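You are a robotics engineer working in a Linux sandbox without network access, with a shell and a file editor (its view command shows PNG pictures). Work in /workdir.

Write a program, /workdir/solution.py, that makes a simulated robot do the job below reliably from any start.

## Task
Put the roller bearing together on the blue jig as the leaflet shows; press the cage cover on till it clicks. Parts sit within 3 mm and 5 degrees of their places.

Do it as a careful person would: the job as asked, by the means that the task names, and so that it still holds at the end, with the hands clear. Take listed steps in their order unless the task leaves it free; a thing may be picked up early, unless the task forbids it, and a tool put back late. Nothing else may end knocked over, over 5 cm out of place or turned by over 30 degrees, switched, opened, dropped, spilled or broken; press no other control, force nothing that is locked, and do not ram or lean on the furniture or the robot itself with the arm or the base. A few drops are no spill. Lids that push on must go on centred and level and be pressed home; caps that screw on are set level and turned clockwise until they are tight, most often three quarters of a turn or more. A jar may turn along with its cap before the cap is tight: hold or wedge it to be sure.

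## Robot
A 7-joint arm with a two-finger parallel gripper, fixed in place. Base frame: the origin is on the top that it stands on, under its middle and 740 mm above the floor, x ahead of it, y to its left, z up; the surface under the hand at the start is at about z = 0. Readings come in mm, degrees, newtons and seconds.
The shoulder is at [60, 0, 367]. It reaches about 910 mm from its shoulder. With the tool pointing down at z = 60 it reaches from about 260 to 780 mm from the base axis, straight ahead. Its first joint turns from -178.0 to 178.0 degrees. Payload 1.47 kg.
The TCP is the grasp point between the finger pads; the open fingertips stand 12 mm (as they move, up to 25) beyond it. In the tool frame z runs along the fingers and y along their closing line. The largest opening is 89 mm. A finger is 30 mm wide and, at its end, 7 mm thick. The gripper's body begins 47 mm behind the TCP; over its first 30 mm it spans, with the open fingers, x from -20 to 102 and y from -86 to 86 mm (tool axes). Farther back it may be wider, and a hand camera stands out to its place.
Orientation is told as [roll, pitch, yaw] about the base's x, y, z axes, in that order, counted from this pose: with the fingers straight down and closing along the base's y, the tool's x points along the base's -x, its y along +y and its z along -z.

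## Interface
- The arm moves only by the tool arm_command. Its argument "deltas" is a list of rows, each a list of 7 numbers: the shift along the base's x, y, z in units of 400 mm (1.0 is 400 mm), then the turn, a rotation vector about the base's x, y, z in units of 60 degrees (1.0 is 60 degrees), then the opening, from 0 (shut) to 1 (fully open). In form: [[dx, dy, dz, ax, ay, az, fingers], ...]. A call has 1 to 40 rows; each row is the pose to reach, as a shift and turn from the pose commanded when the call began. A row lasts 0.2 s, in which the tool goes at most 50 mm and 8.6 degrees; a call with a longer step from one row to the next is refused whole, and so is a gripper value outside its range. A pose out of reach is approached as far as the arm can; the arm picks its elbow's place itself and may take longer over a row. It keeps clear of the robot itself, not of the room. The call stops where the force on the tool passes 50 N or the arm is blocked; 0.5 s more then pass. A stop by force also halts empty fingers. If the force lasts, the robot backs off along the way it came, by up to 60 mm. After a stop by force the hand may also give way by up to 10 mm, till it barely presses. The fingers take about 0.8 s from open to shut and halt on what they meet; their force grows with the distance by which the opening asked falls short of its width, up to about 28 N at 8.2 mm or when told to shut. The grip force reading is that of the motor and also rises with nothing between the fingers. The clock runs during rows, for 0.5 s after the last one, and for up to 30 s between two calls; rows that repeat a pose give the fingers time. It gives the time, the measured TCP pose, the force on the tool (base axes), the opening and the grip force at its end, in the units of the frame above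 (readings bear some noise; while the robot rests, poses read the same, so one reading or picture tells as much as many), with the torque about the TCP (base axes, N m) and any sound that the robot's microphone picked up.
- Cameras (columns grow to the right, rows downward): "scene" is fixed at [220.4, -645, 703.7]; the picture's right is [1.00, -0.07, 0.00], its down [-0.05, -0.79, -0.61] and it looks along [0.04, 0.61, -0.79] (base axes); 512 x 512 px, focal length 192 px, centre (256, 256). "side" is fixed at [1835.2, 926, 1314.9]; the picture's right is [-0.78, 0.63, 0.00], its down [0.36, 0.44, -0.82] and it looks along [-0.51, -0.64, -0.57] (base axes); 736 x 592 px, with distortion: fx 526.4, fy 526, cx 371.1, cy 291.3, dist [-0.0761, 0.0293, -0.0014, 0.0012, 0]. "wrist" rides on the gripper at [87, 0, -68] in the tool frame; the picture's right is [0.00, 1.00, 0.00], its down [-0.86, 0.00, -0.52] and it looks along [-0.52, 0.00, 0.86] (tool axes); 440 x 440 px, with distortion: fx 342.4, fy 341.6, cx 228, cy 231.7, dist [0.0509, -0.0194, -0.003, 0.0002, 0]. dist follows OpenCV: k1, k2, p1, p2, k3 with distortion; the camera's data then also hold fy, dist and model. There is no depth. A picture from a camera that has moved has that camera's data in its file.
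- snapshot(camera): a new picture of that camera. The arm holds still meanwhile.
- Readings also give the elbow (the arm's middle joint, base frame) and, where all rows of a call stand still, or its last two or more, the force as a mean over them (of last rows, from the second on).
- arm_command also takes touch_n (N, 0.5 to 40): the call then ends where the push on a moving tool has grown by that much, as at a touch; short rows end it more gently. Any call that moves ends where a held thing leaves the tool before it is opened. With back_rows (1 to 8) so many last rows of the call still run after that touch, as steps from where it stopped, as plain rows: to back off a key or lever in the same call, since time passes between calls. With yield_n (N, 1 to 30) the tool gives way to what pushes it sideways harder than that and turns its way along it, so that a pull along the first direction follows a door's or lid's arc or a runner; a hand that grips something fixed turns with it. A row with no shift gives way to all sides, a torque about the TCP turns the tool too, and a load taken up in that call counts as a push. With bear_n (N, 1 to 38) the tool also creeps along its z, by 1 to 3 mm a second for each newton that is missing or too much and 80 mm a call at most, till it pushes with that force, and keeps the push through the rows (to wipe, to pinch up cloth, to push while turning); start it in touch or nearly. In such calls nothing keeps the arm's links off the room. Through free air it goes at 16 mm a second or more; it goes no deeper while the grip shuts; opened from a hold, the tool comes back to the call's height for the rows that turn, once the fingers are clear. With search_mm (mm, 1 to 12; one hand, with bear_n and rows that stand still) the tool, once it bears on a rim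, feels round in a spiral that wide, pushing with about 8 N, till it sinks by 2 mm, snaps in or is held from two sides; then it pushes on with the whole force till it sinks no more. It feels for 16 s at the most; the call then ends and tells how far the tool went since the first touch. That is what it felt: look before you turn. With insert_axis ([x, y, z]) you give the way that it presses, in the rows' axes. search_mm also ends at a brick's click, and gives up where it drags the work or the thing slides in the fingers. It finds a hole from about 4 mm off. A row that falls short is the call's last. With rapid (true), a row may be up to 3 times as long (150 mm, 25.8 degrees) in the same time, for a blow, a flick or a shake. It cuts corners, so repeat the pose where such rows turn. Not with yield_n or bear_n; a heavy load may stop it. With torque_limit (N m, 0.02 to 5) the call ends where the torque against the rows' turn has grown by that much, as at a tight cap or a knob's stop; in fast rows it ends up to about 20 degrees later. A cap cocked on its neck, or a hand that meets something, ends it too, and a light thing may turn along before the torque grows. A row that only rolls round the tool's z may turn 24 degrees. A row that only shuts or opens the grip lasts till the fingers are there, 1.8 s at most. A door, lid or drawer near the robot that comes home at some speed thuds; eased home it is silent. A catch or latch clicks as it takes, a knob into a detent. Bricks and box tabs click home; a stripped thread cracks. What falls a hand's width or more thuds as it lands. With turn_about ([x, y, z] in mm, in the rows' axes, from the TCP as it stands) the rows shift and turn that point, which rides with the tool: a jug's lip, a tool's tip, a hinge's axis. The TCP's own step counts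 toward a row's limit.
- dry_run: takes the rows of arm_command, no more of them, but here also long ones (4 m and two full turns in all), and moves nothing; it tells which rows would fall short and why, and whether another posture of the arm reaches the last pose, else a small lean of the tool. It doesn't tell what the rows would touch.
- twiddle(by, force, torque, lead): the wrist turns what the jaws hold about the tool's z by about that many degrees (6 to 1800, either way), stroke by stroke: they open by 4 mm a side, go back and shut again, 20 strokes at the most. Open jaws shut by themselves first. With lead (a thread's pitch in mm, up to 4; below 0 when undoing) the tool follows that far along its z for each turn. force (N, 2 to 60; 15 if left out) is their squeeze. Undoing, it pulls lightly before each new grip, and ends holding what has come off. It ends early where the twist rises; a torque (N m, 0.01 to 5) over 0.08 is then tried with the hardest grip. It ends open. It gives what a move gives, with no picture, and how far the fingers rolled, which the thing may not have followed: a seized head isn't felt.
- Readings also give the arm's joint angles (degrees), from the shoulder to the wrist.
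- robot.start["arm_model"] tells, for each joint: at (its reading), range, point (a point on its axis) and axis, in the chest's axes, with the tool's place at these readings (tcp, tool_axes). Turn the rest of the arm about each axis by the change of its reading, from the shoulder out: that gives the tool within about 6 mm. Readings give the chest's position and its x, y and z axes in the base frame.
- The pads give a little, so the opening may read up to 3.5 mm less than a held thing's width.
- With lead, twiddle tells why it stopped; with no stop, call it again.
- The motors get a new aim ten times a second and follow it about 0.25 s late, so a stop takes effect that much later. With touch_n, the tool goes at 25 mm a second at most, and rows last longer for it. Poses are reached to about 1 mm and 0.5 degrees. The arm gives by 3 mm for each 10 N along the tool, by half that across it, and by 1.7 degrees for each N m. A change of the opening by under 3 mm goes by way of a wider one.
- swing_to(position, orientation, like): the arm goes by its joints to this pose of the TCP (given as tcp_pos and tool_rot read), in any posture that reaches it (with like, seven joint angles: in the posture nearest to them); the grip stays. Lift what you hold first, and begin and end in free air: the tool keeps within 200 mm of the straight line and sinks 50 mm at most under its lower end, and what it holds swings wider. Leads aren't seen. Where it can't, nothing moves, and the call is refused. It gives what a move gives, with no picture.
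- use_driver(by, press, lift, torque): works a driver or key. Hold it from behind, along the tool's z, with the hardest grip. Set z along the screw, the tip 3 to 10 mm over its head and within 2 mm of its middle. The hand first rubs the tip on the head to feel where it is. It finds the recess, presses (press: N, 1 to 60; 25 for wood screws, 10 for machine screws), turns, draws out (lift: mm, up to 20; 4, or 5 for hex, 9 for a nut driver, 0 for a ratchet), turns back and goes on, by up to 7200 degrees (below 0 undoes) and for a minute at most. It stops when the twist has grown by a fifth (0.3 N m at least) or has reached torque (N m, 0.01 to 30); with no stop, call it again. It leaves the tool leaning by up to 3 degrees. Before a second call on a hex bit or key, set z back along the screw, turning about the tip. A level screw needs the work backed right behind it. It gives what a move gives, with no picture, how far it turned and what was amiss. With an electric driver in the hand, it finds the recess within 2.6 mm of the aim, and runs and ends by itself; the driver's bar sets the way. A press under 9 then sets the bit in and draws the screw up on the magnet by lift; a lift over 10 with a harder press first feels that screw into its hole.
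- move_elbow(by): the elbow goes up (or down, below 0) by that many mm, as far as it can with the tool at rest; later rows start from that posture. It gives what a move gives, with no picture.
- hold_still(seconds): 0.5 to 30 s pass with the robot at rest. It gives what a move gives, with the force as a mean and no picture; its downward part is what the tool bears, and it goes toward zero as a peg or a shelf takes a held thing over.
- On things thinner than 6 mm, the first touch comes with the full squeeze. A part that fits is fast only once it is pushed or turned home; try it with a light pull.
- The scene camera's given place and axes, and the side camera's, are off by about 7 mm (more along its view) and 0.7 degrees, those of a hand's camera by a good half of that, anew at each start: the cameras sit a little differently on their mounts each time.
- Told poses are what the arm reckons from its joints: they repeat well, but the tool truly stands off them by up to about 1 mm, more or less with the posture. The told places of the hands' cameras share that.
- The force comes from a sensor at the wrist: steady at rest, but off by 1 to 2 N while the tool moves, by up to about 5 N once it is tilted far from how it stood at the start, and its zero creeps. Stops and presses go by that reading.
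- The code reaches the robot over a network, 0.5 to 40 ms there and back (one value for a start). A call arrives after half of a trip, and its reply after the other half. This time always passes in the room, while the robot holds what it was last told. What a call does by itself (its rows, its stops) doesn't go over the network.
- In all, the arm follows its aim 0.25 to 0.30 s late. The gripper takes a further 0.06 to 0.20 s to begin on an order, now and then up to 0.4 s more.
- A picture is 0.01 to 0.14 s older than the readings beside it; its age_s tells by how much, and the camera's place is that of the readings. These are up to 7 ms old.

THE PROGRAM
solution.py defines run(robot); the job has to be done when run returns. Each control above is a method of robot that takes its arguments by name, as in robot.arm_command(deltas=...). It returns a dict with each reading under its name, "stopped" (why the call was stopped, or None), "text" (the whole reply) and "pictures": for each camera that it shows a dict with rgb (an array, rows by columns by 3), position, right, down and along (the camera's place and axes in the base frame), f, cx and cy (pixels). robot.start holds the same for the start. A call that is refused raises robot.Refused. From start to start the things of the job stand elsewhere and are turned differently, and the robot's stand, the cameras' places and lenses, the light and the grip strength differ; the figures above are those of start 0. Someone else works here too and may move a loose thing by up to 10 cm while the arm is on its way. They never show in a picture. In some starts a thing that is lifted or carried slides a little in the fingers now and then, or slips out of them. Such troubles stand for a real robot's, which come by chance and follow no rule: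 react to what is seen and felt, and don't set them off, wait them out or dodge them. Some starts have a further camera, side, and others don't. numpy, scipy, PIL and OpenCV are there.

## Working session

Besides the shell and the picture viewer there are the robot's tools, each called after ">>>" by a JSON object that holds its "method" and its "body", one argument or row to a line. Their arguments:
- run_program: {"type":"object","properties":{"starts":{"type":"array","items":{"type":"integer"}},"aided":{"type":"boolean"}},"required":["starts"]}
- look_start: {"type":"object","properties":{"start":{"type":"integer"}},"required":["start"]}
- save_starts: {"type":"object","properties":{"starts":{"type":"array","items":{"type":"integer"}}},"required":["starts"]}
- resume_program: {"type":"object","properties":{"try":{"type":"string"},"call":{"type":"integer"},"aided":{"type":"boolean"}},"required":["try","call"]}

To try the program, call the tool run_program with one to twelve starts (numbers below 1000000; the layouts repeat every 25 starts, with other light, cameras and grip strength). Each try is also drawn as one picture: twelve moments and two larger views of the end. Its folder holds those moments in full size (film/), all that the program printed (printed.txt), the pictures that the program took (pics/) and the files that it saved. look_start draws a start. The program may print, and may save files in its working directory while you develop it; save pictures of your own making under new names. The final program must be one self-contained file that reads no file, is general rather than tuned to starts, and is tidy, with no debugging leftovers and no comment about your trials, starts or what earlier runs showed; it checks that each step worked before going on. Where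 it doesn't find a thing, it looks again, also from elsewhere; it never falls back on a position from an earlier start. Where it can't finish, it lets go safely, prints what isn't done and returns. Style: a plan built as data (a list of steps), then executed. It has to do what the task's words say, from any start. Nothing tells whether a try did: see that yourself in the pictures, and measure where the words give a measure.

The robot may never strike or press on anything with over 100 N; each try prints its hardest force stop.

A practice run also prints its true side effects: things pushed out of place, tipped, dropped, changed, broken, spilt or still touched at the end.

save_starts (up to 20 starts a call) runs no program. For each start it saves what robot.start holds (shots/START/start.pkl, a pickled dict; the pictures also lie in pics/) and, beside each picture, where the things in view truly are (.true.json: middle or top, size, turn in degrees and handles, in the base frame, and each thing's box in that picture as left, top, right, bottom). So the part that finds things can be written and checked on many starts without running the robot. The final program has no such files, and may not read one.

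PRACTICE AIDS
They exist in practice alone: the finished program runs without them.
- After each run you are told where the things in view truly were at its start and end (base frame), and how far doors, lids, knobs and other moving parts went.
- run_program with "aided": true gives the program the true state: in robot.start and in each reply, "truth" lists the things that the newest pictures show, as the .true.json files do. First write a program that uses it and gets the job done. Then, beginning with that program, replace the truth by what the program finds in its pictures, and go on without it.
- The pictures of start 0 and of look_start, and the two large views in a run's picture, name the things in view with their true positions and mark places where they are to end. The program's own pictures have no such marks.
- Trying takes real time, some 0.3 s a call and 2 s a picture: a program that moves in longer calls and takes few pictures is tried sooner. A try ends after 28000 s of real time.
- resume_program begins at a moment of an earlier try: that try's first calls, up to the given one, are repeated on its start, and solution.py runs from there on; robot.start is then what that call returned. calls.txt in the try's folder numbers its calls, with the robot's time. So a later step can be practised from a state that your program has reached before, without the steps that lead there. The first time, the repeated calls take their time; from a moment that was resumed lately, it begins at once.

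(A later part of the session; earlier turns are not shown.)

```bash
cd /workdir; cat src/a_head.py src/b_parts.py src/c_arm.py src/d_view.py
```

```text
"""Assembles the roller bearing on the blue jig, in the leaflet's order.

Lengths are in mm, angles in degrees and forces in newtons, in the base frame.
"""
from dataclasses import dataclass
from functools import cached_property
from itertools import islice, product

import cv2
import numpy as np
from scipy.ndimage import gaussian_filter1d, map_coordinates
from scipy.optimize import least_squares
from scipy.spatial.transform import Rotation


class Trouble(Exception):
    """Something went wrong that another attempt may put right."""


# --------------------------------------------------------------------------- geometry

UP = np.array([0.0, 0.0, 1.0])
SHOULDER = np.array([60.0, 0.0, 367.0])


def turn(x=0.0, y=0.0, z=0.0):
    return Rotation.from_rotvec([x, y, z], degrees=True).as_matrix()


def heading(yaw):
    return np.array([np.cos(np.radians(yaw)), np.sin(np.radians(yaw)), 0.0])


def bearing(vector):
    return float(np.degrees(np.arctan2(vector[1], vector[0])))


def wrap(angle, period=360.0):
    return (angle + period / 2) % period - period / 2


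def at(point, z):
    return np.array([point[0], point[1], z], float)


def apart(a, b):
    return float(np.hypot(a[0] - b[0], a[1] - b[1]))


def azimuth(point):
    return bearing(point - SHOULDER)



# --------------------------------------------------------------------------- the parts

DISC = 22.0             # the jig's disc above the table
POST = 11.0             # its post above the disc
PITCH = 37.5            # radius of the pockets' circle
CARRY = 55.0            # a carried part's underside above the table


def circles(*edges, count=48):
    """Outline of round edges (radius, height): rows of point and outward normal."""
    out = np.array([heading(a) for a in np.arange(count) * 360 / count])
    return np.vstack([np.c_[out * abs(radius) + UP * z, out * np.sign(radius)] for radius, z in edges])


def repeated(rows, count):
    one = np.array(rows, float).reshape(-1, 3)
    return np.vstack([(one @ turn(z=360 / count * k).T).reshape(-1, 6) for k in range(count)])


def prong_tops():
    """Outline of the cage's eight prongs, with a pocket at yaw 0."""
    rim = [np.r_[heading(a) * radius, heading(a) * side]
           for radius, side in ((43.5, 1), (33.6, -1)) for a in np.linspace(15.5, 29.5, 4)]
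    pocket = [np.r_[heading(0) * PITCH + heading(a) * 9.2, -heading(a)] for a in (72, 90, 106, -72, -90, -106)]
    return repeated(rim + pocket, 8)


@dataclass(frozen=True, eq=False)
class Kind:
    name: str
    outline: np.ndarray     # edges of the top face
    radius: float
    height: float
    rests: tuple            # heights of what it may lie on
    seat: float             # its top above the disc, once fitted
    mouth: float            # how far above its seat it meets the parts that guide it
    held: float             # the opening that the hand reads when holding it
    opening: float          # the opening with which the hand goes down on it
    release: float          # the opening with which the hand lets go of it
    depth: float            # how far below its top the fingertips take it
    bevel: float = 0.0      # width of the bevel on its edges
    least: float = 0.7      # the poorest match of its outline that counts as a sighting
    wall: float = 0.0       # radius at which its wall is taken, if not across
    period: float = 0.0     # turn after which it looks the same, if not round


STEEL_RING = circles((32.0, -0.2), (-20.6, -0.3))
FLAT = Kind("flat steel ring", STEEL_RING, radius=32.5, height=5, rests=(18, 0), seat=5, mouth=11,
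            held=64.8, opening=76, release=72, depth=4.2, bevel=0.8)
CAGE = Kind("pronged cage", prong_tops(), radius=43.5, height=22, rests=(0,), seat=22, mouth=5,
            held=85.8, opening=88.8, release=88.8, depth=14, least=0.42, period=45)
ROLLER = Kind("roller", circles((8.25, -0.5), count=40), radius=8.75, height=17, rests=(1.5,), seat=22, mouth=17,
              held=17.4, opening=30, release=24, depth=7.5, bevel=1.0, least=0.66)
INNER = Kind("ribbed inner ring", STEEL_RING, radius=32.5, height=22, rests=(0,), seat=27, mouth=17,
             held=64.4, opening=76, release=72, depth=4.2, bevel=0.8)
COVER = Kind("cage cover", circles((43.3, -0.1), (-33.6, -0.1)), radius=43.5, height=5, rests=(18, 0), seat=27,
             mouth=5, held=86.8, opening=88.8, release=88.8, depth=4.0)
OUTER = Kind("large outer ring", circles((54.4, -0.5), (-47.4, -0.8)), radius=55, height=27, rests=(0,), seat=27,
             mouth=22, held=10.4, opening=26, release=20, depth=13.5, bevel=1.4, wall=50.5)


# --------------------------------------------------------------------------- the arm

WIDEST = 88.8
CAMERA_ON_TOOL = np.array([86.5, 0.0, -67.6])
CAMERA_AXES = turn(y=-31.15) @ turn(z=90)
FINGER = ((0, 11.5, 7.5), (12, 16, 10), (35, 17, 15), (58, 17, 30))     # back from the tip, half width, thickness
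BODY = np.array([point for x, y, z in (((-20, 102), 86, (-47, -77)), ((-42, 108), 60, (-90, -130)),
                                       ((-50, 50), 50, (-170, -290)))
                 for point in product(np.linspace(*x, 7), np.linspace(-y, y, 9), np.linspace(*z, 2))])
REACH = 636.0           # from the shoulder to the wrist, with the elbow still a little bent


def tip_length(opening):
    """How far the fingertips stand beyond the TCP."""
    return float(np.interp(opening, [0, 10, 18, 30, 50, 65, 75, 86, WIDEST],
                           [24, 24.7, 25, 24.7, 22.8, 19.9, 17.1, 13.2, 12.1]))


def finger_points(opening, side):
    return np.array([(x * half, side * (opening / 2 + y), tip_length(opening) - back)
                     for back, half, thick in FINGER for x in np.linspace(-1, 1, 5) for y in (0, thick)])


@dataclass
class Pose:
    """The TCP, the heading of the camera's side, and the fingers' lean toward that side."""
    pos: np.ndarray
    yaw: float
    lean: float = 0.0

    @cached_property
    def axes(self):
        return turn(z=self.yaw) @ turn(y=-self.lean) @ np.diag([1.0, -1.0, -1.0])

    @property
    def spin(self):
        return wrap(self.yaw - azimuth(self.pos))

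    @property
    def wrist(self):
        flange = self.pos - 247 * self.axes[:, 2]
        aside = np.cross(self.axes[:, 2], np.cross(SHOULDER - flange, self.axes[:, 2]))
        return flange + 76 * aside / np.linalg.norm(aside)

    @property
    def in_reach(self):
        return np.linalg.norm(self.wrist - SHOULDER) < REACH and abs(self.spin) < 166

    def moved(self, shift):
        return Pose(self.pos + shift, self.yaw, self.lean)

    def back(self, distance):
        return self.moved(-distance * self.axes[:, 2])

    def at_least(self, z):
        return self.moved(UP * max(0, z - self.pos[2]))

    def differs(self, other):
        return np.linalg.norm(self.pos - other.pos) > 0.5 or np.abs(self.axes - other.axes).max() > 0.01

    def carry(self, points):
        return self.pos + points @ self.axes.T

    def fingers(self, opening):
        return self.carry(np.vstack([finger_points(opening, side) for side in (1, -1)]))

    def forearm(self):
        half = np.linalg.norm(self.wrist - SHOULDER) / 2
        elbow = (self.wrist + SHOULDER) / 2 + UP * np.sqrt(max(0, 322 ** 2 - half ** 2))
        return np.linspace(self.wrist, elbow, 8)


def outward(angle, radius, z, lean=0.0):
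    return Pose(at(SHOULDER, z) + heading(angle) * radius, angle, lean)


def between(a, b, step=45.0):
    """Poses on the straight way from a to b, a row apart, within the last joint's range."""
    swing = wrap(azimuth(b.pos) - azimuth(a.pos)) + b.spin - a.spin
    shift, tilt = b.pos - a.pos, b.lean - a.lean
    count = int(max(1, np.ceil(np.linalg.norm(shift) / step), np.ceil(np.hypot(swing, tilt) / 7.5)))
    return [Pose(a.pos + shift * k, a.yaw + swing * k, a.lean + tilt * k)
            for k in np.arange(1, count + 1) / count]


class Arm:
    """Moves to poses in the base frame, always reckoned from the newest reading."""

    def __init__(self, robot):
        self.robot = robot
        self.reading = robot.start
        self.opening = min(WIDEST, robot.start["grip_width"])
        self.sounds = []

    @property
    def tcp(self):
        return np.array(self.reading["tcp_pos"], float)

    @property
    def axes(self):
        told = Rotation.from_euler("xyz", self.reading["tool_rot"], degrees=True)
        return told.as_matrix() @ np.diag([-1.0, 1.0, -1.0])

    @property
    def pose(self):
        yaw = bearing(self.axes[:, 1]) + 90
        return Pose(self.tcp, yaw, float(np.degrees(np.arcsin(self.axes[:, 2] @ heading(yaw)))))

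    @property
    def width(self):
        return self.reading["grip_width"]

    def rows(self, poses):
        tcp, axes = self.tcp, self.axes
        return [[*map(float, (pose.pos - tcp) / 400),
                 *map(float, Rotation.from_matrix(pose.axes @ axes.T).as_rotvec(degrees=True) / 60),
                 self.opening / WIDEST] for pose in poses]

    def send(self, rows, **options):
        """Runs rows; tells whether they ran to their end."""
        self.reading = self.robot.arm_command(deltas=rows, **options)
        self.sounds.append(str(self.reading.get("heard", "")))
        return not self.reading["stopped"] and not any("out of reach" in key for key in self.reading)

    def can_follow(self, poses):
        rows = self.rows(poses[::-len(poses) // 20][::-1])
        try:
            return "fall short" not in self.robot.dry_run(deltas=rows)["text"]
        except self.robot.Refused:
            return False

    def follow(self, poses):
        poses = poses + poses[-1:]
        for first in range(0, len(poses), 20):
            if not self.send(self.rows(poses[first:first + 20])):
                raise Trouble(f"the arm stopped on its way: {self.reading['stopped'] or 'out of reach'}")

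    def move(self, pose, step=45.0):
        self.follow(between(self.pose, pose, step))

    def settle(self, pose):
        """Takes out what the joints fall short of a pose close by."""
        for _ in range(4):
            self.move(pose, 10)
            if np.abs(self.tcp - pose.pos).max() < 0.35:
                break

    def press_to(self, pose, force=4.0):
        """Goes slowly to a pose close by, or till a touch; tells how far short of it the hand is."""
        way = pose.pos - self.tcp
        way /= np.linalg.norm(way)
        for _ in range(2):
            shift = pose.pos - self.tcp
            count = int(np.clip(np.ceil(np.linalg.norm(shift) / 2), 1, 39))
            rows = [[*map(float, shift * k / count / 400), 0, 0, 0, self.opening / WIDEST] for k in range(1, count + 1)]
            if not self.send(rows + rows[-1:], touch_n=force) or np.linalg.norm(pose.pos - self.tcp) < 0.45:
                break
        return float((pose.pos - self.tcp) @ way)

    def grip(self, opening):
        self.opening = float(np.clip(opening, 0, WIDEST))
        self.send([[0, 0, 0, 0, 0, 0, self.opening / WIDEST]])

    def raise_elbow(self):
        if abs(self.reading["joint angles"][2]) > 15:
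            self.reading = self.robot.move_elbow(by=150)

    def swing(self, pose):
        """Goes by the joints into the posture with the elbow up; for moves high in free air."""
        told = Rotation.from_matrix(pose.axes @ np.diag([-1.0, 1.0, -1.0])).as_euler("xyz", degrees=True)
        self.reading = self.robot.swing_to(position=pose.pos.tolist(), orientation=told.tolist(),
                                           like=[azimuth(pose.pos), 0, 0, 120, 0, 60, -pose.spin])

# --------------------------------------------------------------------------- pictures

class View:
    """A wrist picture with its camera's pose, as brightness and two colour ratios (logarithms)."""

    def __init__(self, picture, offset, opening, mount):
        self.lens = picture
        told = np.array([picture["right"], picture["down"], picture["along"]], float).T
        self.told_axes = Rotation.from_matrix(told).as_matrix()
        self.told_pos = np.array(picture["position"], float) - offset
        self.tool_axes = self.told_axes @ CAMERA_AXES.T
        self.tcp = self.told_pos - self.tool_axes @ CAMERA_ON_TOOL
        red, green, blue = np.log(picture["rgb"].astype(np.float32) + 12).transpose(2, 0, 1)
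        self.image = np.dstack([(red + green + blue) / 6, red - green, blue - green])
        self.mount(mount)
        self.open = self.beside_fingers(opening)

    def mount(self, error):
        """Corrects the told pose by the mount's error: a shift and a turn in the camera's axes."""
        self.pos = self.told_pos + self.told_axes @ error[:3]
        self.axes = self.told_axes @ turn(*error[3:])

    def project(self, points):
        local = (points - self.pos) @ self.axes
        x, y = np.moveaxis(np.clip(local[..., :2] / np.maximum(local[..., 2:], 1), -2, 2), -1, 0)
        k1, k2, p1, p2, k3 = self.lens["dist"]
        r2 = np.minimum(x * x + y * y, 1.5)
        gain = 1 + r2 * (k1 + r2 * (k2 + r2 * k3))
        return np.stack([self.lens["f"] * (x * gain + 2 * p1 * x * y + p2 * (r2 + 2 * x * x)) + self.lens["cx"],
                         self.lens["fy"] * (y * gain + 2 * p2 * x * y + p1 * (r2 + 2 * y * y)) + self.lens["cy"]], -1)

    def beside_fingers(self, opening):
        """Mask of the pixels that the fingers leave free."""
        mask = np.zeros(self.image.shape[:2], np.uint8)
        mask[3:-3, 3:-3] = 1
        for side in (1, -1):
            corners = finger_points(opening - 1.4, side) + UP
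            pixels = self.project(self.tcp + corners @ self.tool_axes.T)
            cv2.fillConvexPoly(mask, cv2.convexHull(pixels.round().astype(np.int32)), 0)
        return mask

    def sees(self, pixels):
        return map_coordinates(self.open, [pixels[..., 1], pixels[..., 0]], order=0) > 0

    def on_plane(self, points):
        """The picture at a grid of points, and which of them it shows."""
        pixels = self.project(points).astype(np.float32)
        return (cv2.remap(self.image, pixels, None, cv2.INTER_LINEAR, borderMode=cv2.BORDER_REPLICATE),
                cv2.remap(self.open, pixels, None, cv2.INTER_NEAREST).astype(np.float32))

    def aim(self, z):
        """The point at height z in the middle of the picture."""
        return self.pos + self.axes[:, 2] * (z - self.pos[2]) / self.axes[2, 2]


def grid(centre, half, step):
    span = np.arange(-round(half / step), round(half / step) + 1) * step
    x, y = np.meshgrid(centre[0] + span, centre[1] + span)
    return np.dstack([x, y, np.full_like(x, centre[2])])


def placed(outline, pose):
    """Points and normals of an outline at a pose: x, y, z, tilt about x and y, yaw."""
    axes = turn(pose[3], pose[4]) @ turn(z=pose[5])
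    return outline[:, :3] @ axes.T + pose[:3], outline[:, 3:] @ axes.T
```

```bash
cd /workdir; cat src/e_find.py src/f_fit.py
```

```text
# --------------------------------------------------------------------------- finding things

# Colour ratios of the materials, counted from the table's, which takes out the light's cast.
TABLE, STEEL, WOOD, BLUE = (0, 0), (0.31, 0.16), (0.52, -0.12), (-0.09, 0.6)


def likeness(colours, material, spread=0.11):
    return np.exp(-np.sum((colours - np.float32(material)) ** 2, -1) / (2 * spread ** 2))


class Plane:
    """A picture as it would look from straight above if all it shows lay at one height."""

    def __init__(self, view, centre, half):
        self.step = max(0.4, np.linalg.norm(view.pos - centre) / view.lens["f"])
        self.points = grid(centre, half, self.step)
        self.image, self.shown = view.on_plane(self.points)
        smooth = cv2.GaussianBlur(self.image, (0, 0), 0.7)
        dx, dy = (cv2.Sobel(smooth, cv2.CV_32F, *order, scale=1 / 8) for order in ((1, 0), (0, 1)))
        xx, yy, xy = (cv2.GaussianBlur((a * b).sum(2), (0, 0), 0.7) for a, b in ((dx, dx), (dy, dy), (dx, dy)))
        strength = (xx + yy + 4e-4) / np.maximum(self.shown, 1e-6)
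        self.edge = (xx - yy) / strength, 2 * xy / strength

    def gather(self, layer, points, weights=1.0):
        """At each place, the mean of a layer over the points laid round that place."""
        reach = int(np.abs(points[:, :2]).max() / self.step) + 2
        kernel = np.zeros((2 * reach + 1,) * 2, np.float32)
        cell, rest = np.divmod(points[:, :2] / self.step + reach, 1)
        for corner in product((0, 1), repeat=2):
            share = np.prod(np.where(corner, rest, 1 - rest), 1)
            np.add.at(kernel, tuple((cell + corner).astype(int).T[::-1]), weights * share / len(points))
        return cv2.filter2D(layer, -1, kernel, borderType=cv2.BORDER_CONSTANT)

    def mean(self, layer, points):
        return self.gather(layer * self.shown, points) / np.maximum(self.gather(self.shown, points), 0.3)

    def match(self, outline, yaw=0.0):
        """At each place, how well the picture's edges run along an outline (1 is best)."""
        points, normals = placed(outline, [0, 0, 0, 0, 0, yaw])
        double = 2 * np.arctan2(normals[:, 1], normals[:, 0])
        along = self.gather(self.edge[0], points, np.cos(double)) + self.gather(self.edge[1], points, np.sin(double))
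        return along / np.maximum(self.gather(self.shown, points), 0.8)

    def peaks(self, score, least):
        tops = (score == cv2.dilate(score, np.ones((9, 9)))) & (score > least)
        return sorted(zip(*np.nonzero(tops)), key=lambda cell: -score[cell])[:40]


@dataclass(eq=False)
class Sighting:
    pose: np.ndarray        # of the top face: x, y, z, tilt about x and y, yaw
    score: float
    kind: Kind = None

    @property
    def top(self):
        return self.pose[:3]


def spot_jig(view):
    """The jig's dark disc with the white post, or None."""
    plane = Plane(view, view.aim(DISC), 300)
    score = plane.match(circles((58, 0), count=120))
    light = plane.image[..., 0]
    post = plane.mean(light, circles((4, 0), (9, 0))) - plane.mean(light, circles((35, 0), (50, 0)))
    cells = plane.peaks(score * (post > 0.1), 0.5)
    return Sighting(np.r_[plane.points[cells[0]], 0, 0, 0], score[cells[0]]) if cells else None


def spot(kind, view, centre, half, table_colour, loose=True):
    """Where a picture shows this kind of part with its top at the height of centre, best first."""
    plane = Plane(view, centre, half + kind.radius + 14)
    colours = plane.image[..., 1:] - table_colour
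    yaws = np.arange(0, kind.period, 5) if kind.period else [0]
    scores = np.array([plane.match(kind.outline, yaw) for yaw in yaws])
    score = scores.max(0)
    if loose and kind is ROLLER:
        score *= plane.mean(likeness(colours, STEEL), circles((2, 0), (5, 0))) > 0.4
        score *= plane.mean(likeness(colours, STEEL), circles((12, 0))) < 0.5
    elif loose and kind in (FLAT, INNER, COVER):
        beside = circles((16, 0), (26, 0)) if kind is COVER else circles((38, 0), (43, 0))
        on_wood = plane.mean(likeness(colours, WOOD), beside) > 0.3
        score *= on_wood == (centre[2] - kind.height > 9)
    return [Sighting(np.r_[plane.points[cell], 0, 0, yaws[scores[(slice(None), *cell)].argmax()]], score[cell], kind)
            for cell in plane.peaks(score, kind.least) if apart(plane.points[cell], centre) < half * 1.42]


def jig_yaw(view, disc, table_colour):
    """The heading of the edges of the jig's square blue plate."""
    angles = np.arange(0.0, 360.0)
    ring = np.array([disc - UP * 10 + heading(angle) * 74 for angle in angles])
    image, shown = view.on_plane(ring[None])
    blue = (shown * likeness(image[..., 1:] - table_colour, BLUE, 0.25))[0]
    return wrap(np.degrees(np.angle(blue @ np.exp(4j * np.radians(angles)))) / 4 + 45, 90)


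# --------------------------------------------------------------------------- measuring things

def trace(view, points, normals, reach):
    """Pixels of the strongest edge within reach of each outline point, their normals, and which are clear."""
    pixels = view.project(points)
    along = view.project(points + 0.01 * np.cross(normals, UP)) - pixels
    across = np.c_[-along[:, 1], along[:, 0]] / (np.linalg.norm(along, axis=1, keepdims=True) + 1e-12)
    across *= np.sign(np.sum(across * (view.project(points + 0.01 * normals) - pixels), 1, keepdims=True))
    steps = np.arange(-reach - 2, reach + 2.1, 0.25)
    line = pixels[:, None] + steps[:, None] * across[:, None]
    profile = cv2.remap(view.image, line.astype(np.float32), None, cv2.INTER_LINEAR)
    slope = 4 * np.linalg.norm(gaussian_filter1d(profile, 2.5, axis=1, order=1, mode="nearest"), axis=2)
    crest = (slope >= np.roll(slope, 1, 1)) & (slope > np.roll(slope, -1, 1)) & (np.abs(steps) <= reach)
    best = np.argmax(crest * slope * np.exp(-0.5 * (steps / reach) ** 2), 1).clip(1, len(steps) - 2)
    before, peak, after = (slope[np.arange(len(best)), best + k] for k in (-1, 0, 1))
    shift = steps[best] + np.clip((before - after) / np.minimum(before - 2 * peak + after, -1e-9) / 8, -0.25, 0.25)
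    shown = view.sees(line[:, 0]) & view.sees(line[:, -1])
    return pixels + shift[:, None] * across, across, shown, crest.any(1) & (peak > 0.02)


def fit_edges(views, model, start, spread, reaches, bevel=0.0):
    """Adjusts a model's figures till its outline lies on the edges; also tells the share that does.

    Where a bevel shows as two edges, either may be the stronger, so such points count for less.
    """
    start, spread = np.r_[start, 0.0], np.r_[spread, 0.15]
    free = spread > 0

    def figures(change):
        full = start.copy()
        full[free] += change * spread[free]
        return full

    def misses(change):
        *now, blur = figures(change)
        return np.concatenate([np.sum((edge - view.project(model(np.array(now), view)[0])) * across, 1) - blur
                               for view, (edge, across, _, _) in zip(views, traced)])

    change = np.zeros(free.sum())
    for reach in reaches:
        traced, doubt = [], []
        for view in views:
            points, normals = model(figures(change)[:-1], view)
            traced.append(trace(view, points, normals, reach))
            width = view.project(points + bevel * (normals - UP)) - view.project(points)
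            doubt.append(np.abs(np.sum(width * traced[-1][1], 1)))
        shown, clear = (np.concatenate([one[k] for one in traced]) for k in (2, 3))
        doubt = np.concatenate(doubt)
        weight = shown * clear / (1 + doubt ** 2)
        change = least_squares(lambda c: np.r_[misses(c) * weight, c * 0.4], change,
                               loss="soft_l1", f_scale=0.4, max_nfev=12).x
    hits = shown & clear & (np.abs(misses(change)) < 1 + doubt / 2)
    return figures(change)[:-1], float(hits.sum() / max(shown.sum(), 0.3 * len(shown)))


def refine(kind, views, pose, spread, reaches=(5, 3, 3)):
    """A part's exact pose, from a guess and how far off each of its figures may be."""
    spread = np.multiply(spread, [1, 1, 1, 1, 1, kind.period > 0])
    found = fit_edges(views, lambda now, view: placed(kind.outline, now), pose, spread, reaches, kind.bevel)
    return Sighting(*found, kind)


def shows_roller(view, top):
    """Whether a roller's round, even end face is at this place."""
    found = refine(ROLLER, [view], np.r_[top, 0, 0, 0], [1, 1, 0, 0, 0, 0], (3, 2))
    face, _ = view.on_plane(placed(circles((2, 0), (4, 0), (6, 0)), found.pose)[0][None])
    return found.score > 0.5 and face[0].std(0).sum() < 0.2


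JIG_EDGES = np.vstack([circles((19.6, 8.9), (57.8, -1.15)),
                       repeated([[69.25, y, -11.5, 1, 0, 0] for y in np.linspace(-60, 60, 12)], 4)])
JIG_SIDES = np.repeat([8.9, 7.85, 8.0], 48)


def jig_outline(disc, view):
    """The silhouettes of post, disc and plate, for the pose of the disc's top."""
    points, normals = placed(JIG_EDGES, disc)
    facing = np.sum(normals * (view.pos - points), 1) > 0
    return points - np.outer(facing * JIG_SIDES, UP), normals


def calibrate(views, disc, mount, reaches):
    """The pose of the jig's disc, whose height is known, and the error of the camera's mount."""
    def model(now, view):
        view.mount(now[6:])
        return jig_outline(now[:6], view)

    found, share = fit_edges(views, model, np.r_[disc, mount], [5, 5, 0, 0, 0, 3, 6, 6, 8, 0.7, 0.7, 0.7], reaches)
    return Sighting(found[:6], share), found[6:]
```

```bash
cd /workdir; cat src/g_room.py src/h_hand.py
```

```text
# --------------------------------------------------------------------------- the room

MAP_STEP = 5.0
MAP = grid([330.0, 0.0, 0.0], 900, MAP_STEP)
BASE_PLATE = np.array([[-137.0, -128.0, 70.0], [137.0, 213.0, 100.0]])
LEAFLET_WIDTH, LEAFLET_DEPTH, LEAFLET_HEIGHT, LEAFLET_SLOPE = 420.0, 193.0, 265.0, np.tan(np.radians(30))


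def map_cell(points):
    cell = np.rint((points[..., :2] - MAP[0, 0, :2]) / MAP_STEP).astype(int).clip(0, len(MAP) - 1)
    return cell[..., 1], cell[..., 0]


def plate_gap(points):
    """How far points are from the plate that the robot stands on."""
    return np.linalg.norm(points - np.clip(points, *BASE_PLATE), axis=-1)


def ring_gap(points, top, radius, wall=12.0):
    """How far points are from a ring that stands on the table, at the least."""
    out = np.linalg.norm(points[..., :2] - top[:2], axis=-1)
    return np.maximum(np.abs(out - radius + wall / 2) - wall / 2, points[..., 2] - top[2])


class Room:
    """What is known of the table: the jig, the leaflet, the bare places and the loose parts."""

    def __init__(self, jig, table_colour):
        self.jig, self.table_colour = jig, table_colour
        self.built = POST       # height of what stands on the disc
        self.parts, self.mistaken = [], []
        self.front = self.facing = self.space = self.clutter = None

    def map(self, views):
        bare, seen = np.zeros((2, *MAP.shape[:2]), np.float32)
        for view in views:
            image, shown = view.on_plane(MAP)
            shown *= np.linalg.norm(MAP - view.pos, axis=2) < 700
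            bare = np.maximum(bare, shown * likeness(image[..., 1:] - self.table_colour, TABLE))
            seen = np.maximum(seen, shown)
        self.space = cv2.distanceTransform(np.uint8(bare > 0.5), cv2.DIST_L2, 5) * MAP_STEP
        self.clutter = cv2.GaussianBlur(np.float32(bare <= 0.5), (0, 0), 1.6)
        self.find_leaflet(seen * (plate_gap(MAP + UP * 85) > 30) * np.where(bare > 0.5, -1, 1))

    def find_leaflet(self, covered):
        """The middle of its lower edge and the way it faces: covered behind, bare in front and beside."""
        half = LEAFLET_WIDTH / 2
        patches = [(0.3, (-120, -5), (-half + 5, half - 5)), (0.2, (-20, -3), (-half + 5, half - 5)),
                   (-0.3, (3, 20), (-half, half)),
                   (-0.1, (-40, 0), (half + 4, half + 25)), (-0.1, (-40, 0), (-half - 25, -half - 4))]
        around = grid([0, 0, 0], 280, MAP_STEP)
        best = 0.0
        for yaw in np.arange(0, 360, 1.5):
            ahead, along = np.moveaxis(around @ turn(z=yaw), -1, 0)[:2]
            masks = [(w, (a[0] <= ahead) & (ahead <= a[1]) & (b[0] <= along) & (along <= b[1])) for w, a, b in patches]
            kernel = sum(w * mask / mask.sum() for w, mask in masks)
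            score = cv2.filter2D(np.float32(covered), -1, kernel, borderType=cv2.BORDER_CONSTANT)
            score *= (self.jig[:3] - MAP) @ heading(yaw) > 100
            if score.max() > best:
                best, self.front, self.facing = score.max(), MAP.reshape(-1, 3)[score.argmax()], yaw
        if best < 0.6:
            raise Trouble("the leaflet's stand isn't to be seen")

    def leaflet_gap(self, points):
        """How far points are from the leaflet's stand, at the least."""
        ahead, along, z = np.moveaxis((points - self.front) @ turn(z=self.facing), -1, 0)
        return np.max([(ahead + z * LEAFLET_SLOPE) / np.hypot(1, LEAFLET_SLOPE), -ahead - LEAFLET_DEPTH,
                       np.abs(along) - LEAFLET_WIDTH / 2, z - LEAFLET_HEIGHT], 0)

    def jig_gap(self, points):
        local = np.abs((points - self.jig[:3]) @ turn(z=self.jig[5]))
        local[..., 2] = points[..., 2] - self.jig[2]
        return np.min([np.maximum(local[..., :2].max(-1) - 70, local[..., 2] + 10),
                       ring_gap(local, np.array([57, 57, -4]), 7),
                       ring_gap(local, UP * self.built, 58, 116)], 0)

    def tall_gap(self, pose, opening):
        """The room that hand and arm have from the leaflet and the robot's plate, and the body from low things."""
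        body = pose.carry(BODY)
        hand = np.vstack([pose.fingers(opening), body])
        return min(self.leaflet_gap(hand).min(), plate_gap(hand).min(), body[:, 2].min() - 18,
                   self.leaflet_gap(pose.forearm()).min() - 52)

    def low_gap(self, points, but=None):
        """The room that points have from the jig and the loose parts."""
        return min([self.jig_gap(points).min()] + [ring_gap(points, part.top, part.kind.radius).min()
                                                   for part in self.parts if part is not but])

    def shows(self, view, point):
        """Whether the point is in the picture, with neither leaflet nor plate in the way."""
        ray = np.linspace(view.pos, point, 80)
        return view.sees(view.project(point[None]))[0] and self.leaflet_gap(ray).min() > 4 and plate_gap(ray).min() > 1

    def take_stock(self, views, kinds):
        """Brings the list of loose parts up to date for all that the pictures show."""
        self.parts = [part for part in self.parts if not any(self.shows(view, part.top) for view in views)]
        for kind in (CAGE, OUTER, COVER, INNER, FLAT, ROLLER):
            seen = [part for view, rest in product(views, kind.rests if kind in kinds else ())
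                    for part in spot(kind, view, view.aim(rest + kind.height), 280, self.table_colour)
                    if self.shows(view, part.top)]
            for part in sorted(seen, key=lambda part: -part.score):
                if self.is_new(part):
                    self.parts.append(part)

    def is_new(self, part):
        kind = part.kind
        if self.jig_gap(at(part.top, 0)) < 0.4 * kind.radius - 2:
            return False
        if any(wrong.kind is kind and np.linalg.norm(wrong.top - part.top) < 10 for wrong in self.mistaken):
            return False
        return all(ring_gap(at(part.top, 0), other.top, other.kind.radius) > 6 if kind is ROLLER else
                   other.kind is not kind and apart(part.top, other.top) > kind.radius + other.kind.radius - 8
                   for other in self.parts)

    def free_places(self, radius, near):
        """Bare places on the table with room for a part and the fingers, nearest first."""
        places = MAP[::4, ::4][self.space[::4, ::4] > radius + 22]
        out = np.linalg.norm((places - SHOULDER)[:, :2], axis=1)
        places = places[(out > 300) & (out < 660) & (self.leaflet_gap(places) > radius + 60)]
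        places = sorted(places, key=lambda place: apart(place, near) + apart(place, self.jig))
        return [place for place in places if self.low_gap(place[None]) > radius + 30]


# --------------------------------------------------------------------------- taking and carrying

SURVEY = [outward(angle * way, radius, 350, lean) for radius, lean, way in ((420, 20, 1), (300, 3, -1), (600, 31, 1))
          for angle in range(-90, 91, 30)]
LEANS = (0, 10, -10, 18, -18, 26, -26, 34, 42, 50, 58)
LOOK, HOVER = 105.0, 24.0       # how far back from a grasp the hand takes its two looks


@dataclass
class Hold:
    """How a part sits in the fingers: the middle of its top face and its axes, in the tool's frame."""
    kind: Kind
    offset: np.ndarray
    axes: np.ndarray

    @classmethod
    def of(cls, part, tcp, axes):
        return cls(part.kind, (part.top - tcp) @ axes, axes.T @ turn(*part.pose[3:5]) @ turn(z=part.pose[5]))

    def part_pose(self, tcp, axes):
        own = axes @ self.axes
        tilt = np.degrees(np.cross(UP, own[:, 2]))[:2]
        return np.r_[tcp + axes @ self.offset, tilt, bearing(turn(*tilt).T @ own[:, 0])]

    @property
    def lean(self):
        """The hand's lean at which the part stands upright."""
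        return float(np.degrees(np.arctan2(self.axes[0, 2], -self.axes[2, 2])))

    @property
    def shape(self):
        rims = circles((self.kind.radius, 0), (self.kind.radius, -self.kind.height), count=16)[:, :3]
        return self.offset + rims @ self.axes.T

    def hand_at(self, top, yaw):
        """The hand's pose that brings the part's top to this point."""
        return Pose(top - Pose(top, yaw, self.lean).axes @ self.offset, yaw, self.lean)


def grasp_pose(part, yaw, lean, side):
    """Where the hand takes a part, with no fingertip lower than what the part lies on allows."""
    kind = part.kind
    axes = Pose(part.top, yaw, lean).axes
    pad = part.top - UP * kind.depth / 2 + side * kind.wall * axes[:, 1]
    pose = Pose(pad - axes[:, 2] * (tip_length(kind.held) - kind.depth / 2), yaw, lean)
    foot = part.top[2] - kind.height
    too_low = (foot - 9 if foot > 14 else foot + 0.7) - pose.fingers(kind.held)[:, 2].min()
    if lean and too_low > 0:
        return pose.moved(UP * too_low + heading(yaw) * np.clip(too_low / np.tan(np.radians(lean)), -9, 9))
    return pose


class Hand:
    """The arm with its camera: looks, finds its way, and takes up and sets down loose parts."""

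    def __init__(self, robot):
        self.robot, self.arm = robot, Arm(robot)
        self.mount, self.offsets = np.zeros(6), []
        self.room = self.hold = None

    def look(self):
        reply = self.robot.snapshot(camera="wrist")
        picture = reply["pictures"]["wrist"]
        self.offsets.append(picture["position"] - self.arm.tcp - self.arm.axes @ CAMERA_ON_TOOL)
        return View(picture, np.mean(self.offsets, 0), self.arm.width, self.mount)

    def overview(self):
        """Pictures of all the table within reach, from high above it."""
        if self.room and self.room.facing is not None:
            self.travel(outward(azimuth(self.arm.tcp), 400, 420))
        else:
            self.arm.move(self.arm.pose.at_least(420), 20)
        views = []
        for pose in SURVEY:
            try:
                self.arm.swing(pose)
            except self.robot.Refused:
                continue
            if self.arm.opening < WIDEST:
                self.arm.grip(WIDEST)
            views.append(self.look())
        self.arm.swing(outward(azimuth(self.room.jig[:3]) if self.room else 0, 400, 350))
        return views

    def is_clear(self, pose):
        low = pose.fingers(self.arm.width)
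        if self.hold:
            low = np.vstack([low, pose.carry(self.hold.shape)])
        return (self.room.tall_gap(pose, self.arm.width) > 6 and self.room.low_gap(low) > 1
                and self.room.leaflet_gap(low).min() > 6 and plate_gap(low).min() > 6)

    def travel(self, goal):
        """Goes to a pose above the parts, by the lowest way that is clear."""
        start = self.arm.pose
        for z, radius in product((0, 150, 230, 350), (None, 430, 320)):
            stops = [start.at_least(z), goal.at_least(z)]
            if radius:
                stops[1:1] = [Pose(outward(azimuth(stop.pos), radius, stop.pos[2]).pos, stop.yaw, stop.lean)
                              for stop in stops]
            stops = [start, *stops, goal]
            way = [pose for a, b in zip(stops, stops[1:]) if a.differs(b) for pose in between(a, b, 36)] or [goal]
            if all(self.is_clear(pose) for pose in way[:-1]) and self.arm.can_follow(way):
                return self.arm.follow(way)
        raise Trouble("there is no clear way for the hand")

    def withdraw(self):
        """Goes back along the fingers till they, and what they hold, are above the parts."""
        pose = self.arm.pose
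        low = pose.fingers(self.arm.width) if not self.hold else pose.carry(self.hold.shape)
        missing = CARRY - low[:, 2].min()
        if missing > 1:
            raised = pose.moved(UP * min(missing, 12))
            clear = raised.back((missing - min(missing, 12)) / -pose.axes[2, 2])
            self.arm.follow(between(pose, raised, 6) + between(raised, clear, 14))

    def best_pose(self, poses, opening, part=None):
        """Of the poses near the table, the one with the least lean, twist and crowding that the arm reaches."""
        def cost(pose):
            tall = min(self.room.tall_gap(pose.back(distance), opening) for distance in (0, 35, 70, LOOK))
            tips = pose.fingers(opening)
            low = self.room.low_gap(tips, part)
            crowding = self.room.clutter[map_cell(tips[tips[:, 2] < tips[:, 2].min() + 15])].mean()
            return (1000 * (tall < 7) + 2 * max(0, 28 - tall) + 12 * max(0, 5 - low) + 0.5 * max(0, 20 - low)
                    + 25 * crowding + 30 * (abs(pose.lean) > 4) + 0.5 * abs(pose.lean) + 0.06 * abs(pose.spin))

        ranked = sorted(((cost(pose), index) for index, pose in enumerate(poses)
                         if pose.in_reach and pose.back(LOOK).in_reach))
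        for price, index in ranked[:60]:
            pose = poses[index]
            over = Pose(outward(azimuth(pose.pos), 430, 200).pos, pose.yaw, pose.lean)
            if price < 1000 and self.arm.can_follow(between(self.arm.pose, over, 90) + [pose.back(LOOK), pose]):
                return index
        return None

    def choose_grasp(self, part):
        """The yaw, lean and side with which to take a part."""
        kind = part.kind
        options = [(yaw, lean, side) for lean in LEANS for side in ((1, -1) if kind.wall else (0,))
                   for yaw in part.pose[5] + np.arange(0, 360, kind.period if kind.period and not lean else 15)]
        index = self.best_pose([grasp_pose(part, *option) for option in options], kind.opening, part)
        if index is None:
            raise Trouble(f"the hand can't get at the {kind.name}")
        return options[index]

    def locate(self, part, views, within):
        """Updates a part's pose from close pictures; tells whether they show it near its known place."""
        kind = part.kind
        seen = spot(kind, views[-1], part.top, within, self.room.table_colour)
        if not seen:
            return False
        guess = min(seen, key=lambda other: apart(other.top, part.top) - 40 * other.score).pose
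        guess[5] = part.pose[5] + wrap(guess[5] - part.pose[5], kind.period or 1) * (kind.period > 0)
        found = refine(kind, views, guess, [3, 3, 2.5 if len(views) > 1 or kind is not ROLLER else 0, 0, 0, 3])
        if found.score > 0.5:
            part.pose = found.pose
        return found.score > 0.5

    def take(self, part):
        """Looks at a part, grasps it and lifts it; tells whether it was there."""
        arm, kind = self.arm, part.kind
        arm.grip(kind.opening)
        for _ in range(3):
            known, (yaw, lean, side) = part.pose.copy(), self.choose_grasp(part)
            self.travel(grasp_pose(part, yaw, lean, side).back(LOOK))
            first = self.look()
            if not self.locate(part, [first], 25):
                return False
            if apart(known, part.top) < 8:
                break
        yaw += part.pose[5] - known[5]
        arm.move(grasp_pose(part, yaw, lean, side).back(HOVER + kind.depth / 2), 25)
        if not self.locate(part, [first, self.look()], 8):
            return False
        grasp = grasp_pose(part, yaw, lean, side)
        arm.settle(grasp.back(kind.depth + 3))
        if arm.press_to(grasp) > 0.4 * kind.depth:
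            raise Trouble(f"a finger met something on its way round the {kind.name}")
        arm.grip(0)
        if abs(arm.width - kind.held) > 2.5:
            raise Trouble(f"the fingers didn't close on the {kind.name}")
        self.room.parts.remove(part)
        self.hold = Hold.of(part, arm.tcp, arm.axes)
        self.hold.offset[1] = -side * kind.wall
        self.withdraw()
        return True

    def let_go(self):
        self.arm.grip(self.hold.kind.release)
        self.hold = None
        self.withdraw()

    def set_down(self):
        """Stands the held part on a free place within easy reach."""
        hold, arm = self.hold, self.arm
        table = self.room.jig[2] - DISC
        for place in self.room.free_places(hold.kind.radius, arm.tcp)[:40:4]:
            top = at(place, table + hold.kind.height)
            poses = [hold.hand_at(top, yaw) for yaw in range(0, 360, 20)]
            index = self.best_pose(poses, hold.kind.release)
            if index is None:
                continue
            self.travel(poses[index].moved(UP * CARRY))
            arm.move(poses[index].moved(UP * 22), 12)
            if arm.press_to(poses[index].moved(-UP * 3)) < 16:
                self.room.parts.append(Sighting(hold.part_pose(poses[index].pos, poses[index].axes), 1.0, hold.kind))
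                return self.let_go()
            self.withdraw()
        raise Trouble(f"there is no free place for the {hold.kind.name}")
```

```bash
cd /workdir; cat src/i_job.py src/dev.py; cat off.py; cat pr.sh; cat sv.py mont.py; ls runs; nproc; free -g
```

```text
# --------------------------------------------------------------------------- the job

# Looks at the jig that tell the camera's mount: spin, shift along the tool's x and y, height over the disc.
JIG_LOOKS = ((0, -20, 0, 190), (0, 30, 60, 130), (0, -60, -55, 130), (-80, -10, 0, 75), (-160, -10, 0, 100),
             (-80, 20, 0, 130), (80, -10, 0, 100), (160, -10, 0, 75), (80, -30, 30, 130), (0, 0, 0, 50))
PROBES = [np.zeros(3)] + [heading(angle) * size for size, first in ((0.9, 0), (1.8, 30)) for angle in range(first, 360, 60)]


class Job:
    """The steps of the assembly; each one checks its own result and raises Trouble if it is amiss."""

    def __init__(self, robot):
        self.hand = Hand(robot)
        self.arm = self.hand.arm
        self.wanted = {FLAT, CAGE, ROLLER, INNER, COVER, OUTER}
        self.views = self.cage = None
        self.filled = []

    @property
    def room(self):
        return self.hand.room

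    def survey(self):
        self.views = self.hand.overview()
        seen = [(jig, view) for view in self.views for jig in [spot_jig(view)] if jig]
        if not seen:
            raise Trouble("the jig isn't to be seen")
        jig, view = max(seen, key=lambda pair: pair[0].score - apart(pair[0].top, pair[1].aim(DISC)) / 2000)
        image, shown = view.on_plane(grid(at(jig.top, 0), 200, 4))
        table_colour = np.median(image[shown > 0], 0)[1:]
        self.hand.room = Room(np.r_[jig.pose[:5], jig_yaw(view, jig.top, table_colour)], table_colour)
        self.room.map(self.views)

    def measure_jig(self):
        """Finds the jig and the camera's mount from looks all round, and the height by a touch on the post."""
        hand, room = self.hand, self.room
        views = []
        for spin, x, y, z in JIG_LOOKS:
            yaw = azimuth(room.jig[:3]) + spin
            hand.travel(Pose(room.jig[:3] + turn(z=yaw) @ [x, y, z], yaw))
            views.append(hand.look())
            if len(views) == 1:
                jig = spot_jig(views[0])
                if jig is None:
                    raise Trouble("the jig isn't where it seemed to be")
                room.jig = np.r_[jig.pose[:5], jig_yaw(views[0], jig.top, room.table_colour)]
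        jig, mount = calibrate(views, room.jig, np.zeros(6), (24, 12, 6, 3))
        post = Pose(jig.top + UP * (POST + tip_length(0)), yaw)
        self.arm.grip(0)
        self.arm.move(post.moved(UP * 8), 10)
        if not 2 < self.arm.press_to(post.moved(-UP * 5), 3) < 9:
            raise Trouble("the post isn't at the height where it seemed to be")
        jig.pose[2] = self.arm.tcp[2] - tip_length(0) - POST
        hand.withdraw()
        jig, hand.mount = calibrate(views, jig.pose, mount, (4, 2, 2))
        if jig.score < 0.6:
            raise Trouble("the jig's pictures don't agree")
        room.jig = jig.pose

    def list_parts(self):
        for view in self.views:
            view.mount(self.hand.mount)
        self.room.map(self.views)
        self.room.take_stock(self.views, self.wanted)

    def look_again(self, place):
        """Takes stock round a place, from well above it."""
        self.arm.grip(WIDEST)
        out = np.clip(apart(place, SHOULDER) - 40, 300, 640)
        self.hand.travel(outward(azimuth(place), out, 300, np.interp(apart(place, SHOULDER), [200, 400], [3, 31])))
        self.room.take_stock([self.hand.look()], self.wanted)

    def fetch(self, kind):
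        """Ends with the part held upright."""
        hand = self.hand
        for _ in range(8):
            if hand.hold and abs(hand.hold.lean) < 4:
                return
            if hand.hold:
                hand.set_down()
            parts = [part for part in self.room.parts if part.kind is kind]
            if not parts:
                self.views = hand.overview()
                self.list_parts()
                continue
            part = max(parts, key=lambda part: part.score)
            self.arm.raise_elbow()
            if not hand.take(part):
                hand.withdraw()
                self.look_again(part.top)
        raise Trouble(f"no {kind.name} is to be found")

    def seat_of(self, kind):
        """Where the part's top belongs, and the headings of the hand that suit it."""
        top, yaw = self.room.jig[:3] + UP * kind.seat, self.room.jig[5]
        if kind is ROLLER:
            pocket = next(k for k in range(8) if k not in self.filled)
            return self.pocket(pocket), [self.cage[5] + 45 * pocket + side for side in (90, -90)]
        if kind is CAGE:
            hold = self.hand.hold
            yaw -= bearing(Pose(top, 0, hold.lean).axes @ hold.axes[:, 0])
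        elif kind is COVER:
            yaw = self.cage[5] + 22.5
        return top, yaw + 45 * np.arange(8)

    def pocket(self, index):
        return at(self.cage[:3] + heading(self.cage[5] + 45 * index) * PITCH, self.room.jig[2] + ROLLER.seat)

    def check_hold(self):
        """Looks at the part in the fingers and takes in how it sits now."""
        hold, view = self.hand.hold, self.hand.look()
        known = hold.part_pose(view.tcp, view.tool_axes)
        free = 0 if hold.kind is ROLLER else 1
        found = refine(hold.kind, [view], known, [1.5, 1.5, 1.5 * free, 2 * free, 2 * free, 2])
        change = found.pose - known
        print("   hold", hold.kind.name, (change[:3] @ view.tool_axes).round(2), (np.r_[change[3:5], 0] @ view.tool_axes).round(1)[:2], round(change[5], 1), round(found.score, 2))
        return found.score > 0.45 and np.abs(change[:3]).max() < 1.5 and np.hypot(*change[3:5]) < 3

    def insert(self, kind):
        """Brings the held part over its place and lowers it home."""
        hand, arm = self.hand, self.arm
        top, yaws = self.seat_of(kind)
        yaw = min(yaws, key=lambda yaw: abs(wrap(yaw - azimuth(top))))
        home = hand.hold.hand_at(top, yaw)
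        hand.travel(hand.hold.hand_at(at(top, CARRY + kind.height + 1), yaw))
        if not self.check_hold():
            hand.set_down()
            raise Trouble(f"the {kind.name} has shifted in the fingers")
        free_fall = kind.depth + 1 if kind.wall else 0
        for probe in PROBES:
            arm.settle(home.moved(probe + UP * (kind.mouth + 3)))
            arm.press_to(home.moved(probe + UP * (free_fall or -2)), 5)
            print("   short", round(arm.tcp[2] - home.pos[2] - free_fall, 2))
            if arm.tcp[2] - home.pos[2] < free_fall + (2.5 if kind is COVER else 1.8):
                break
        else:
            raise Trouble(f"the {kind.name} doesn't go into its place")
        if kind is COVER:
            arm.press_to(arm.pose.moved(-UP * 5), 10)
        hand.let_go()

    def look_at_jig(self):
        yaw = azimuth(self.room.jig[:3])
        yaw += np.clip(wrap(self.arm.pose.yaw - yaw), -90, 90)
        self.hand.travel(Pose(self.room.jig[:3] + UP * 135 - heading(yaw) * 25, yaw))
        return self.hand.look()

    def is_seated(self, kind, view):
        seat = self.room.jig + [0, 0, kind.seat, 0, 0, 0]
        found = refine(kind, [view], seat, [2, 2, 1, 2, 2, 3], (7, 4, 2))
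        off = found.pose - seat
        print("   seated", kind.name, off.round(2), round(found.score, 2))
        if kind is CAGE:
            self.cage = found.pose
        return found.score > 0.55 and np.hypot(*off[:2]) < 2.6 and abs(off[2]) < 3 and np.hypot(*off[3:5]) < 3.5

    def fit_ring(self, kind):
        self.fetch(kind)
        self.insert(kind)
        self.room.built = max(self.room.built, kind.seat)
        if not self.is_seated(kind, self.look_at_jig()):
            raise Trouble(f"the {kind.name} isn't in its place")
        if kind is COVER and not any("snap" in sound or "click" in sound for sound in self.arm.sounds):
            raise Trouble("the cover didn't click")
        self.wanted.discard(kind)

    def fit_roller(self, count):
        self.fetch(ROLLER)
        self.insert(ROLLER)
        view = self.look_at_jig()
        self.is_seated(CAGE, view)
        self.filled = [k for k in range(8) if shows_roller(view, self.pocket(k))]
        if len(self.filled) < count:
            raise Trouble("the roller isn't in its pocket")
        if count == 8:
            self.wanted.discard(ROLLER)

    def recover(self):
        """Gets the hand clear after a trouble, and looks for a part that it has lost."""
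        hand, arm = self.hand, self.arm
        if self.room is None:
            return
        lost = hand.hold and abs(arm.width - hand.hold.kind.held) > 3
        if lost:
            hand.hold = None
        elif not hand.hold and arm.opening < arm.width - 3:
            arm.grip(arm.width + 8)
        hand.withdraw()
        if lost:
            self.look_again(arm.tcp)

    def leave(self):
        self.hand.withdraw()
        self.hand.travel(outward(azimuth(self.room.jig[:3]), 380, 220))


PLAN = [("look over the table", Job.survey, ()),
        ("measure the jig", Job.measure_jig, ()),
        ("find the parts", Job.list_parts, ()),
        ("lay the flat steel ring over the post", Job.fit_ring, (FLAT,)),
        ("set the cage round it", Job.fit_ring, (CAGE,)),
        *((f"stand roller {count} in a pocket", Job.fit_roller, (count,)) for count in range(1, 9)),
        ("lower the inner ring between the rollers", Job.fit_ring, (INNER,)),
        ("press the cage cover on till it clicks", Job.fit_ring, (COVER,)),
        ("lower the outer ring over the rollers", Job.fit_ring, (OUTER,)),
        ("take the hand away", Job.leave, ())]
ATTEMPTS = 3


def run(robot):
    job = Job(robot)
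    for number, (name, step, arguments) in enumerate(PLAN):
        print("==", name)
        for attempt in range(ATTEMPTS):
            try:
                if attempt:
                    job.recover()
                step(job, *arguments)
                break
            except (Trouble, robot.Refused) as trouble:
                print(f"{name}: {trouble}")
        else:
            print("Not done:", "; ".join(name for name, _, _ in PLAN[number:]))
            return
    print("The bearing is assembled.")


# ---- development wrapper (not part of the final program) ----
import pickle as _pk, time as _time, traceback as _tb
_real_run = run
class _Spy:
    def __init__(s, robot):
        s._r = robot; s.start = robot.start; s.Refused = robot.Refused; s._n = 0; s._last = robot.start; s._calls = 0
    def __getattr__(s, name):
        f = getattr(s._r, name)
        def call(**kw):
            r = f(**kw); s._calls += 1
            if name == 'snapshot':
                s._n += 1
                _pk.dump({'pic': r['pictures'][kw['camera']], 'last': {k: v for k, v in s._last.items() if k not in ('pictures', 'truth', 'arm_model')}, 'truth': r.get('truth')}, open(f'snap_{s._n}.pkl', 'wb'))
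                print(f'  #{s._calls} snap {s._n}')
            elif name == 'dry_run':
                print(f'  #{s._calls} dry', r['text'].replace('\n', ' | ')[:160])
            else:
                s._last = r
                extra = {k: v for k, v in r.items() if k in ('heard', 'mean force') or 'reach' in k}
                opts = {k: v for k, v in kw.items() if k not in ('deltas', 'position', 'orientation', 'like')}
                print(f'  #{s._calls} {name[:5]} {len(kw.get("deltas", []))} {opts or ""} t{r["t"]} {r["tcp_pos"]} {r["tool_rot"]} F{r["ft_force"]} w{r["grip_width"]} g{r["grip_force"]} J{[round(x) for x in r["joint angles"]]} {(r["stopped"] or "")[:70]} {extra or ""}'.replace(', ', ' '))
            return r
        return call
def run(robot):
    t = _time.process_time()
    try:
        (_body if '_body' in globals() else _real_run)(_Spy(robot))
    except Exception:
        print('EXCEPTION', _tb.format_exc())
    print('cpu', round(_time.process_time() - t, 1))
    print("\n" * 3000)
import glob,pickle,sys,time,os
for f in sorted(glob.glob('/workdir/src/[a-z]_*.py')): exec(open(f).read())
from mont import mont
np.set_printoptions(precision=2,suppress=True,linewidth=200)
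def snap(run,n): return pickle.load(open(f'/workdir/runs/{run}/snap_{n}.pkl','rb'))
def view(run,n,mount=np.zeros(6),d=np.zeros(3)):
    s=snap(run,n); v=View(s['pic'],d,s['last']['grip_width'] if 'last' in s else s['w'],np.array(mount,float)); v.s=s; return v
SURV=sorted(os.path.basename(d) for d in glob.glob('/workdir/runs/01[34]_*'))
def nsnap(run): return len(glob.glob(f'/workdir/runs/{run}/snap_*.pkl'))
def truth(vs):
    T={}
    for v in vs:
        for t in v.s['truth'] or []: T[(t['name'],round(t['centre'][0]/12),round(t['centre'][1]/12))]=t
    out=[]
    for t in T.values():
        if not any(o['name']==t['name'] and apart(o['centre'],t['centre'])<5 for o in out): out.append(t)
    return out
def bgr(v): return v.lens['rgb'][:,:,::-1].copy()
def runcal(run,z=None,verbose=True):
    vs=[view(run,n) for n in range(1,32)]
    d=np.mean([v.told_pos-v.s['last']['tcp_pos']-v.tool_axes@CAMERA_ON_TOOL for v in vs],0)
    vs=[view(run,n,d=d) for n in range(22,32)]
    j=spot_jig(vs[0]); im,sh=vs[0].on_plane(grid(at(j.top,0),200,4)); tc=np.median(im[sh>0],0)[1:]
    j,m=calibrate(vs,np.r_[j.pose[:5],jig_yaw(vs[0],j.top,tc)],np.zeros(6),(24,12,6,3))
    import re
    L=[l for l in open(f'/workdir/runs/{run}/printed.txt') if "{'touch_n': 3}" in l]
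    z=float(re.findall(r'\[([^\]]*)\]',L[-1])[0].split()[2])-24-11
    j.pose[2]=z; j,m=calibrate(vs,j.pose,m,(4,2,2))
    if verbose:
        print(run,'d',d,'jig',j.pose,round(j.score,2),'mount',m)
        for v in vs:
            v.mount(m); x,s=fit_edges([v],jig_outline,j.pose,[2,2,2,0,0,1],(4,2,2)); print('  ',(x-j.pose)[[0,1,2,5]],round(s,2),v.s['last']['joint angles'])
    return d,j.pose,m,tc
def overlay(v,items,scale=2,crop=None):
    im=cv2.resize(bgr(v),None,fx=scale,fy=scale,interpolation=cv2.INTER_CUBIC)
    for o,p,col in items:
        for q in v.project(placed(o,p)[0]): cv2.circle(im,tuple(((q+.5)*scale-.5).round().astype(int)),1,col,-1)
    if crop:
        c=(v.project(items[0][1][None,:3])[0]*scale).astype(int); h=crop*scale//2; im=cv2.getRectSubPix(im,(2*h,2*h),tuple(map(float,c)))
    return im
#!/bin/bash
sed -e "s/J \[[^]]*\]//; s/, \"joints allow a turn about the tool's z of\": \[[^]]*\]//; s/\"joints allow a turn about the tool's z of\": \[[^]]*\],\? \?//; s/ None / /; s/ \[\]$//; s/{}//; s/: the force on the tool changed by as much as was asked; the commanded pose now lies on the row's line, as far along as the tool got//; s/'stopped in row [0-9]*': \"[^\"]*\"//; s/, / /g" runs/$1/printed.txt | grep -v '^$' | cut -c1-${2:-220}
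from mont import *
import pickle,sys
run=sys.argv[1]; names=sys.argv[2:]
mont([pickle.load(open(f'runs/{run}/snap_{n}.pkl','rb'))['pic']['rgb'][:,:,::-1].copy() for n in names],'v/a.png',4,labels=names)
import sys,cv2,numpy as np
def mont(files,out,cols=4,size=None,labels=None):
    ims=[]
    for i,f in enumerate(files):
        im=cv2.imread(f) if isinstance(f,str) else f.copy()
        if size: im=cv2.resize(im,size,interpolation=cv2.INTER_AREA if size[0]<im.shape[1] else cv2.INTER_CUBIC)
        cv2.putText(im,str(labels[i] if labels else i),(4,16),0,0.55,(0,255,255),2)
        ims.append(im)
    h=max(i.shape[0] for i in ims);w=max(i.shape[1] for i in ims)
    rows=(len(ims)+cols-1)//cols
    M=np.zeros((rows*h,cols*w,3),np.uint8)
    for k,im in enumerate(ims):
        M[k//cols*h:k//cols*h+im.shape[0],k%cols*w:k%cols*w+im.shape[1]]=im
    cv2.imwrite(out,M)
003_start1
004_start1
005_start21
006_start10
007_start1
008_start1
008_start26
009_start1
010_start1
011_start1
012_start1
013_start100
013_start101
013_start102
013_start103
013_start104
013_start105
013_start106
013_start107
013_start108
013_start109
013_start110
013_start111
014_start112
014_start113
014_start114
014_start115
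014_start116
014_start117
014_start118
014_start119
014_start120
014_start121
014_start122
014_start123
015_start0
015_start1
015_start17
016_start1
2
               total        used        free      shared  buff/cache   available
Mem:               3           0           3           0           0           3
Swap:              0           0           0
```

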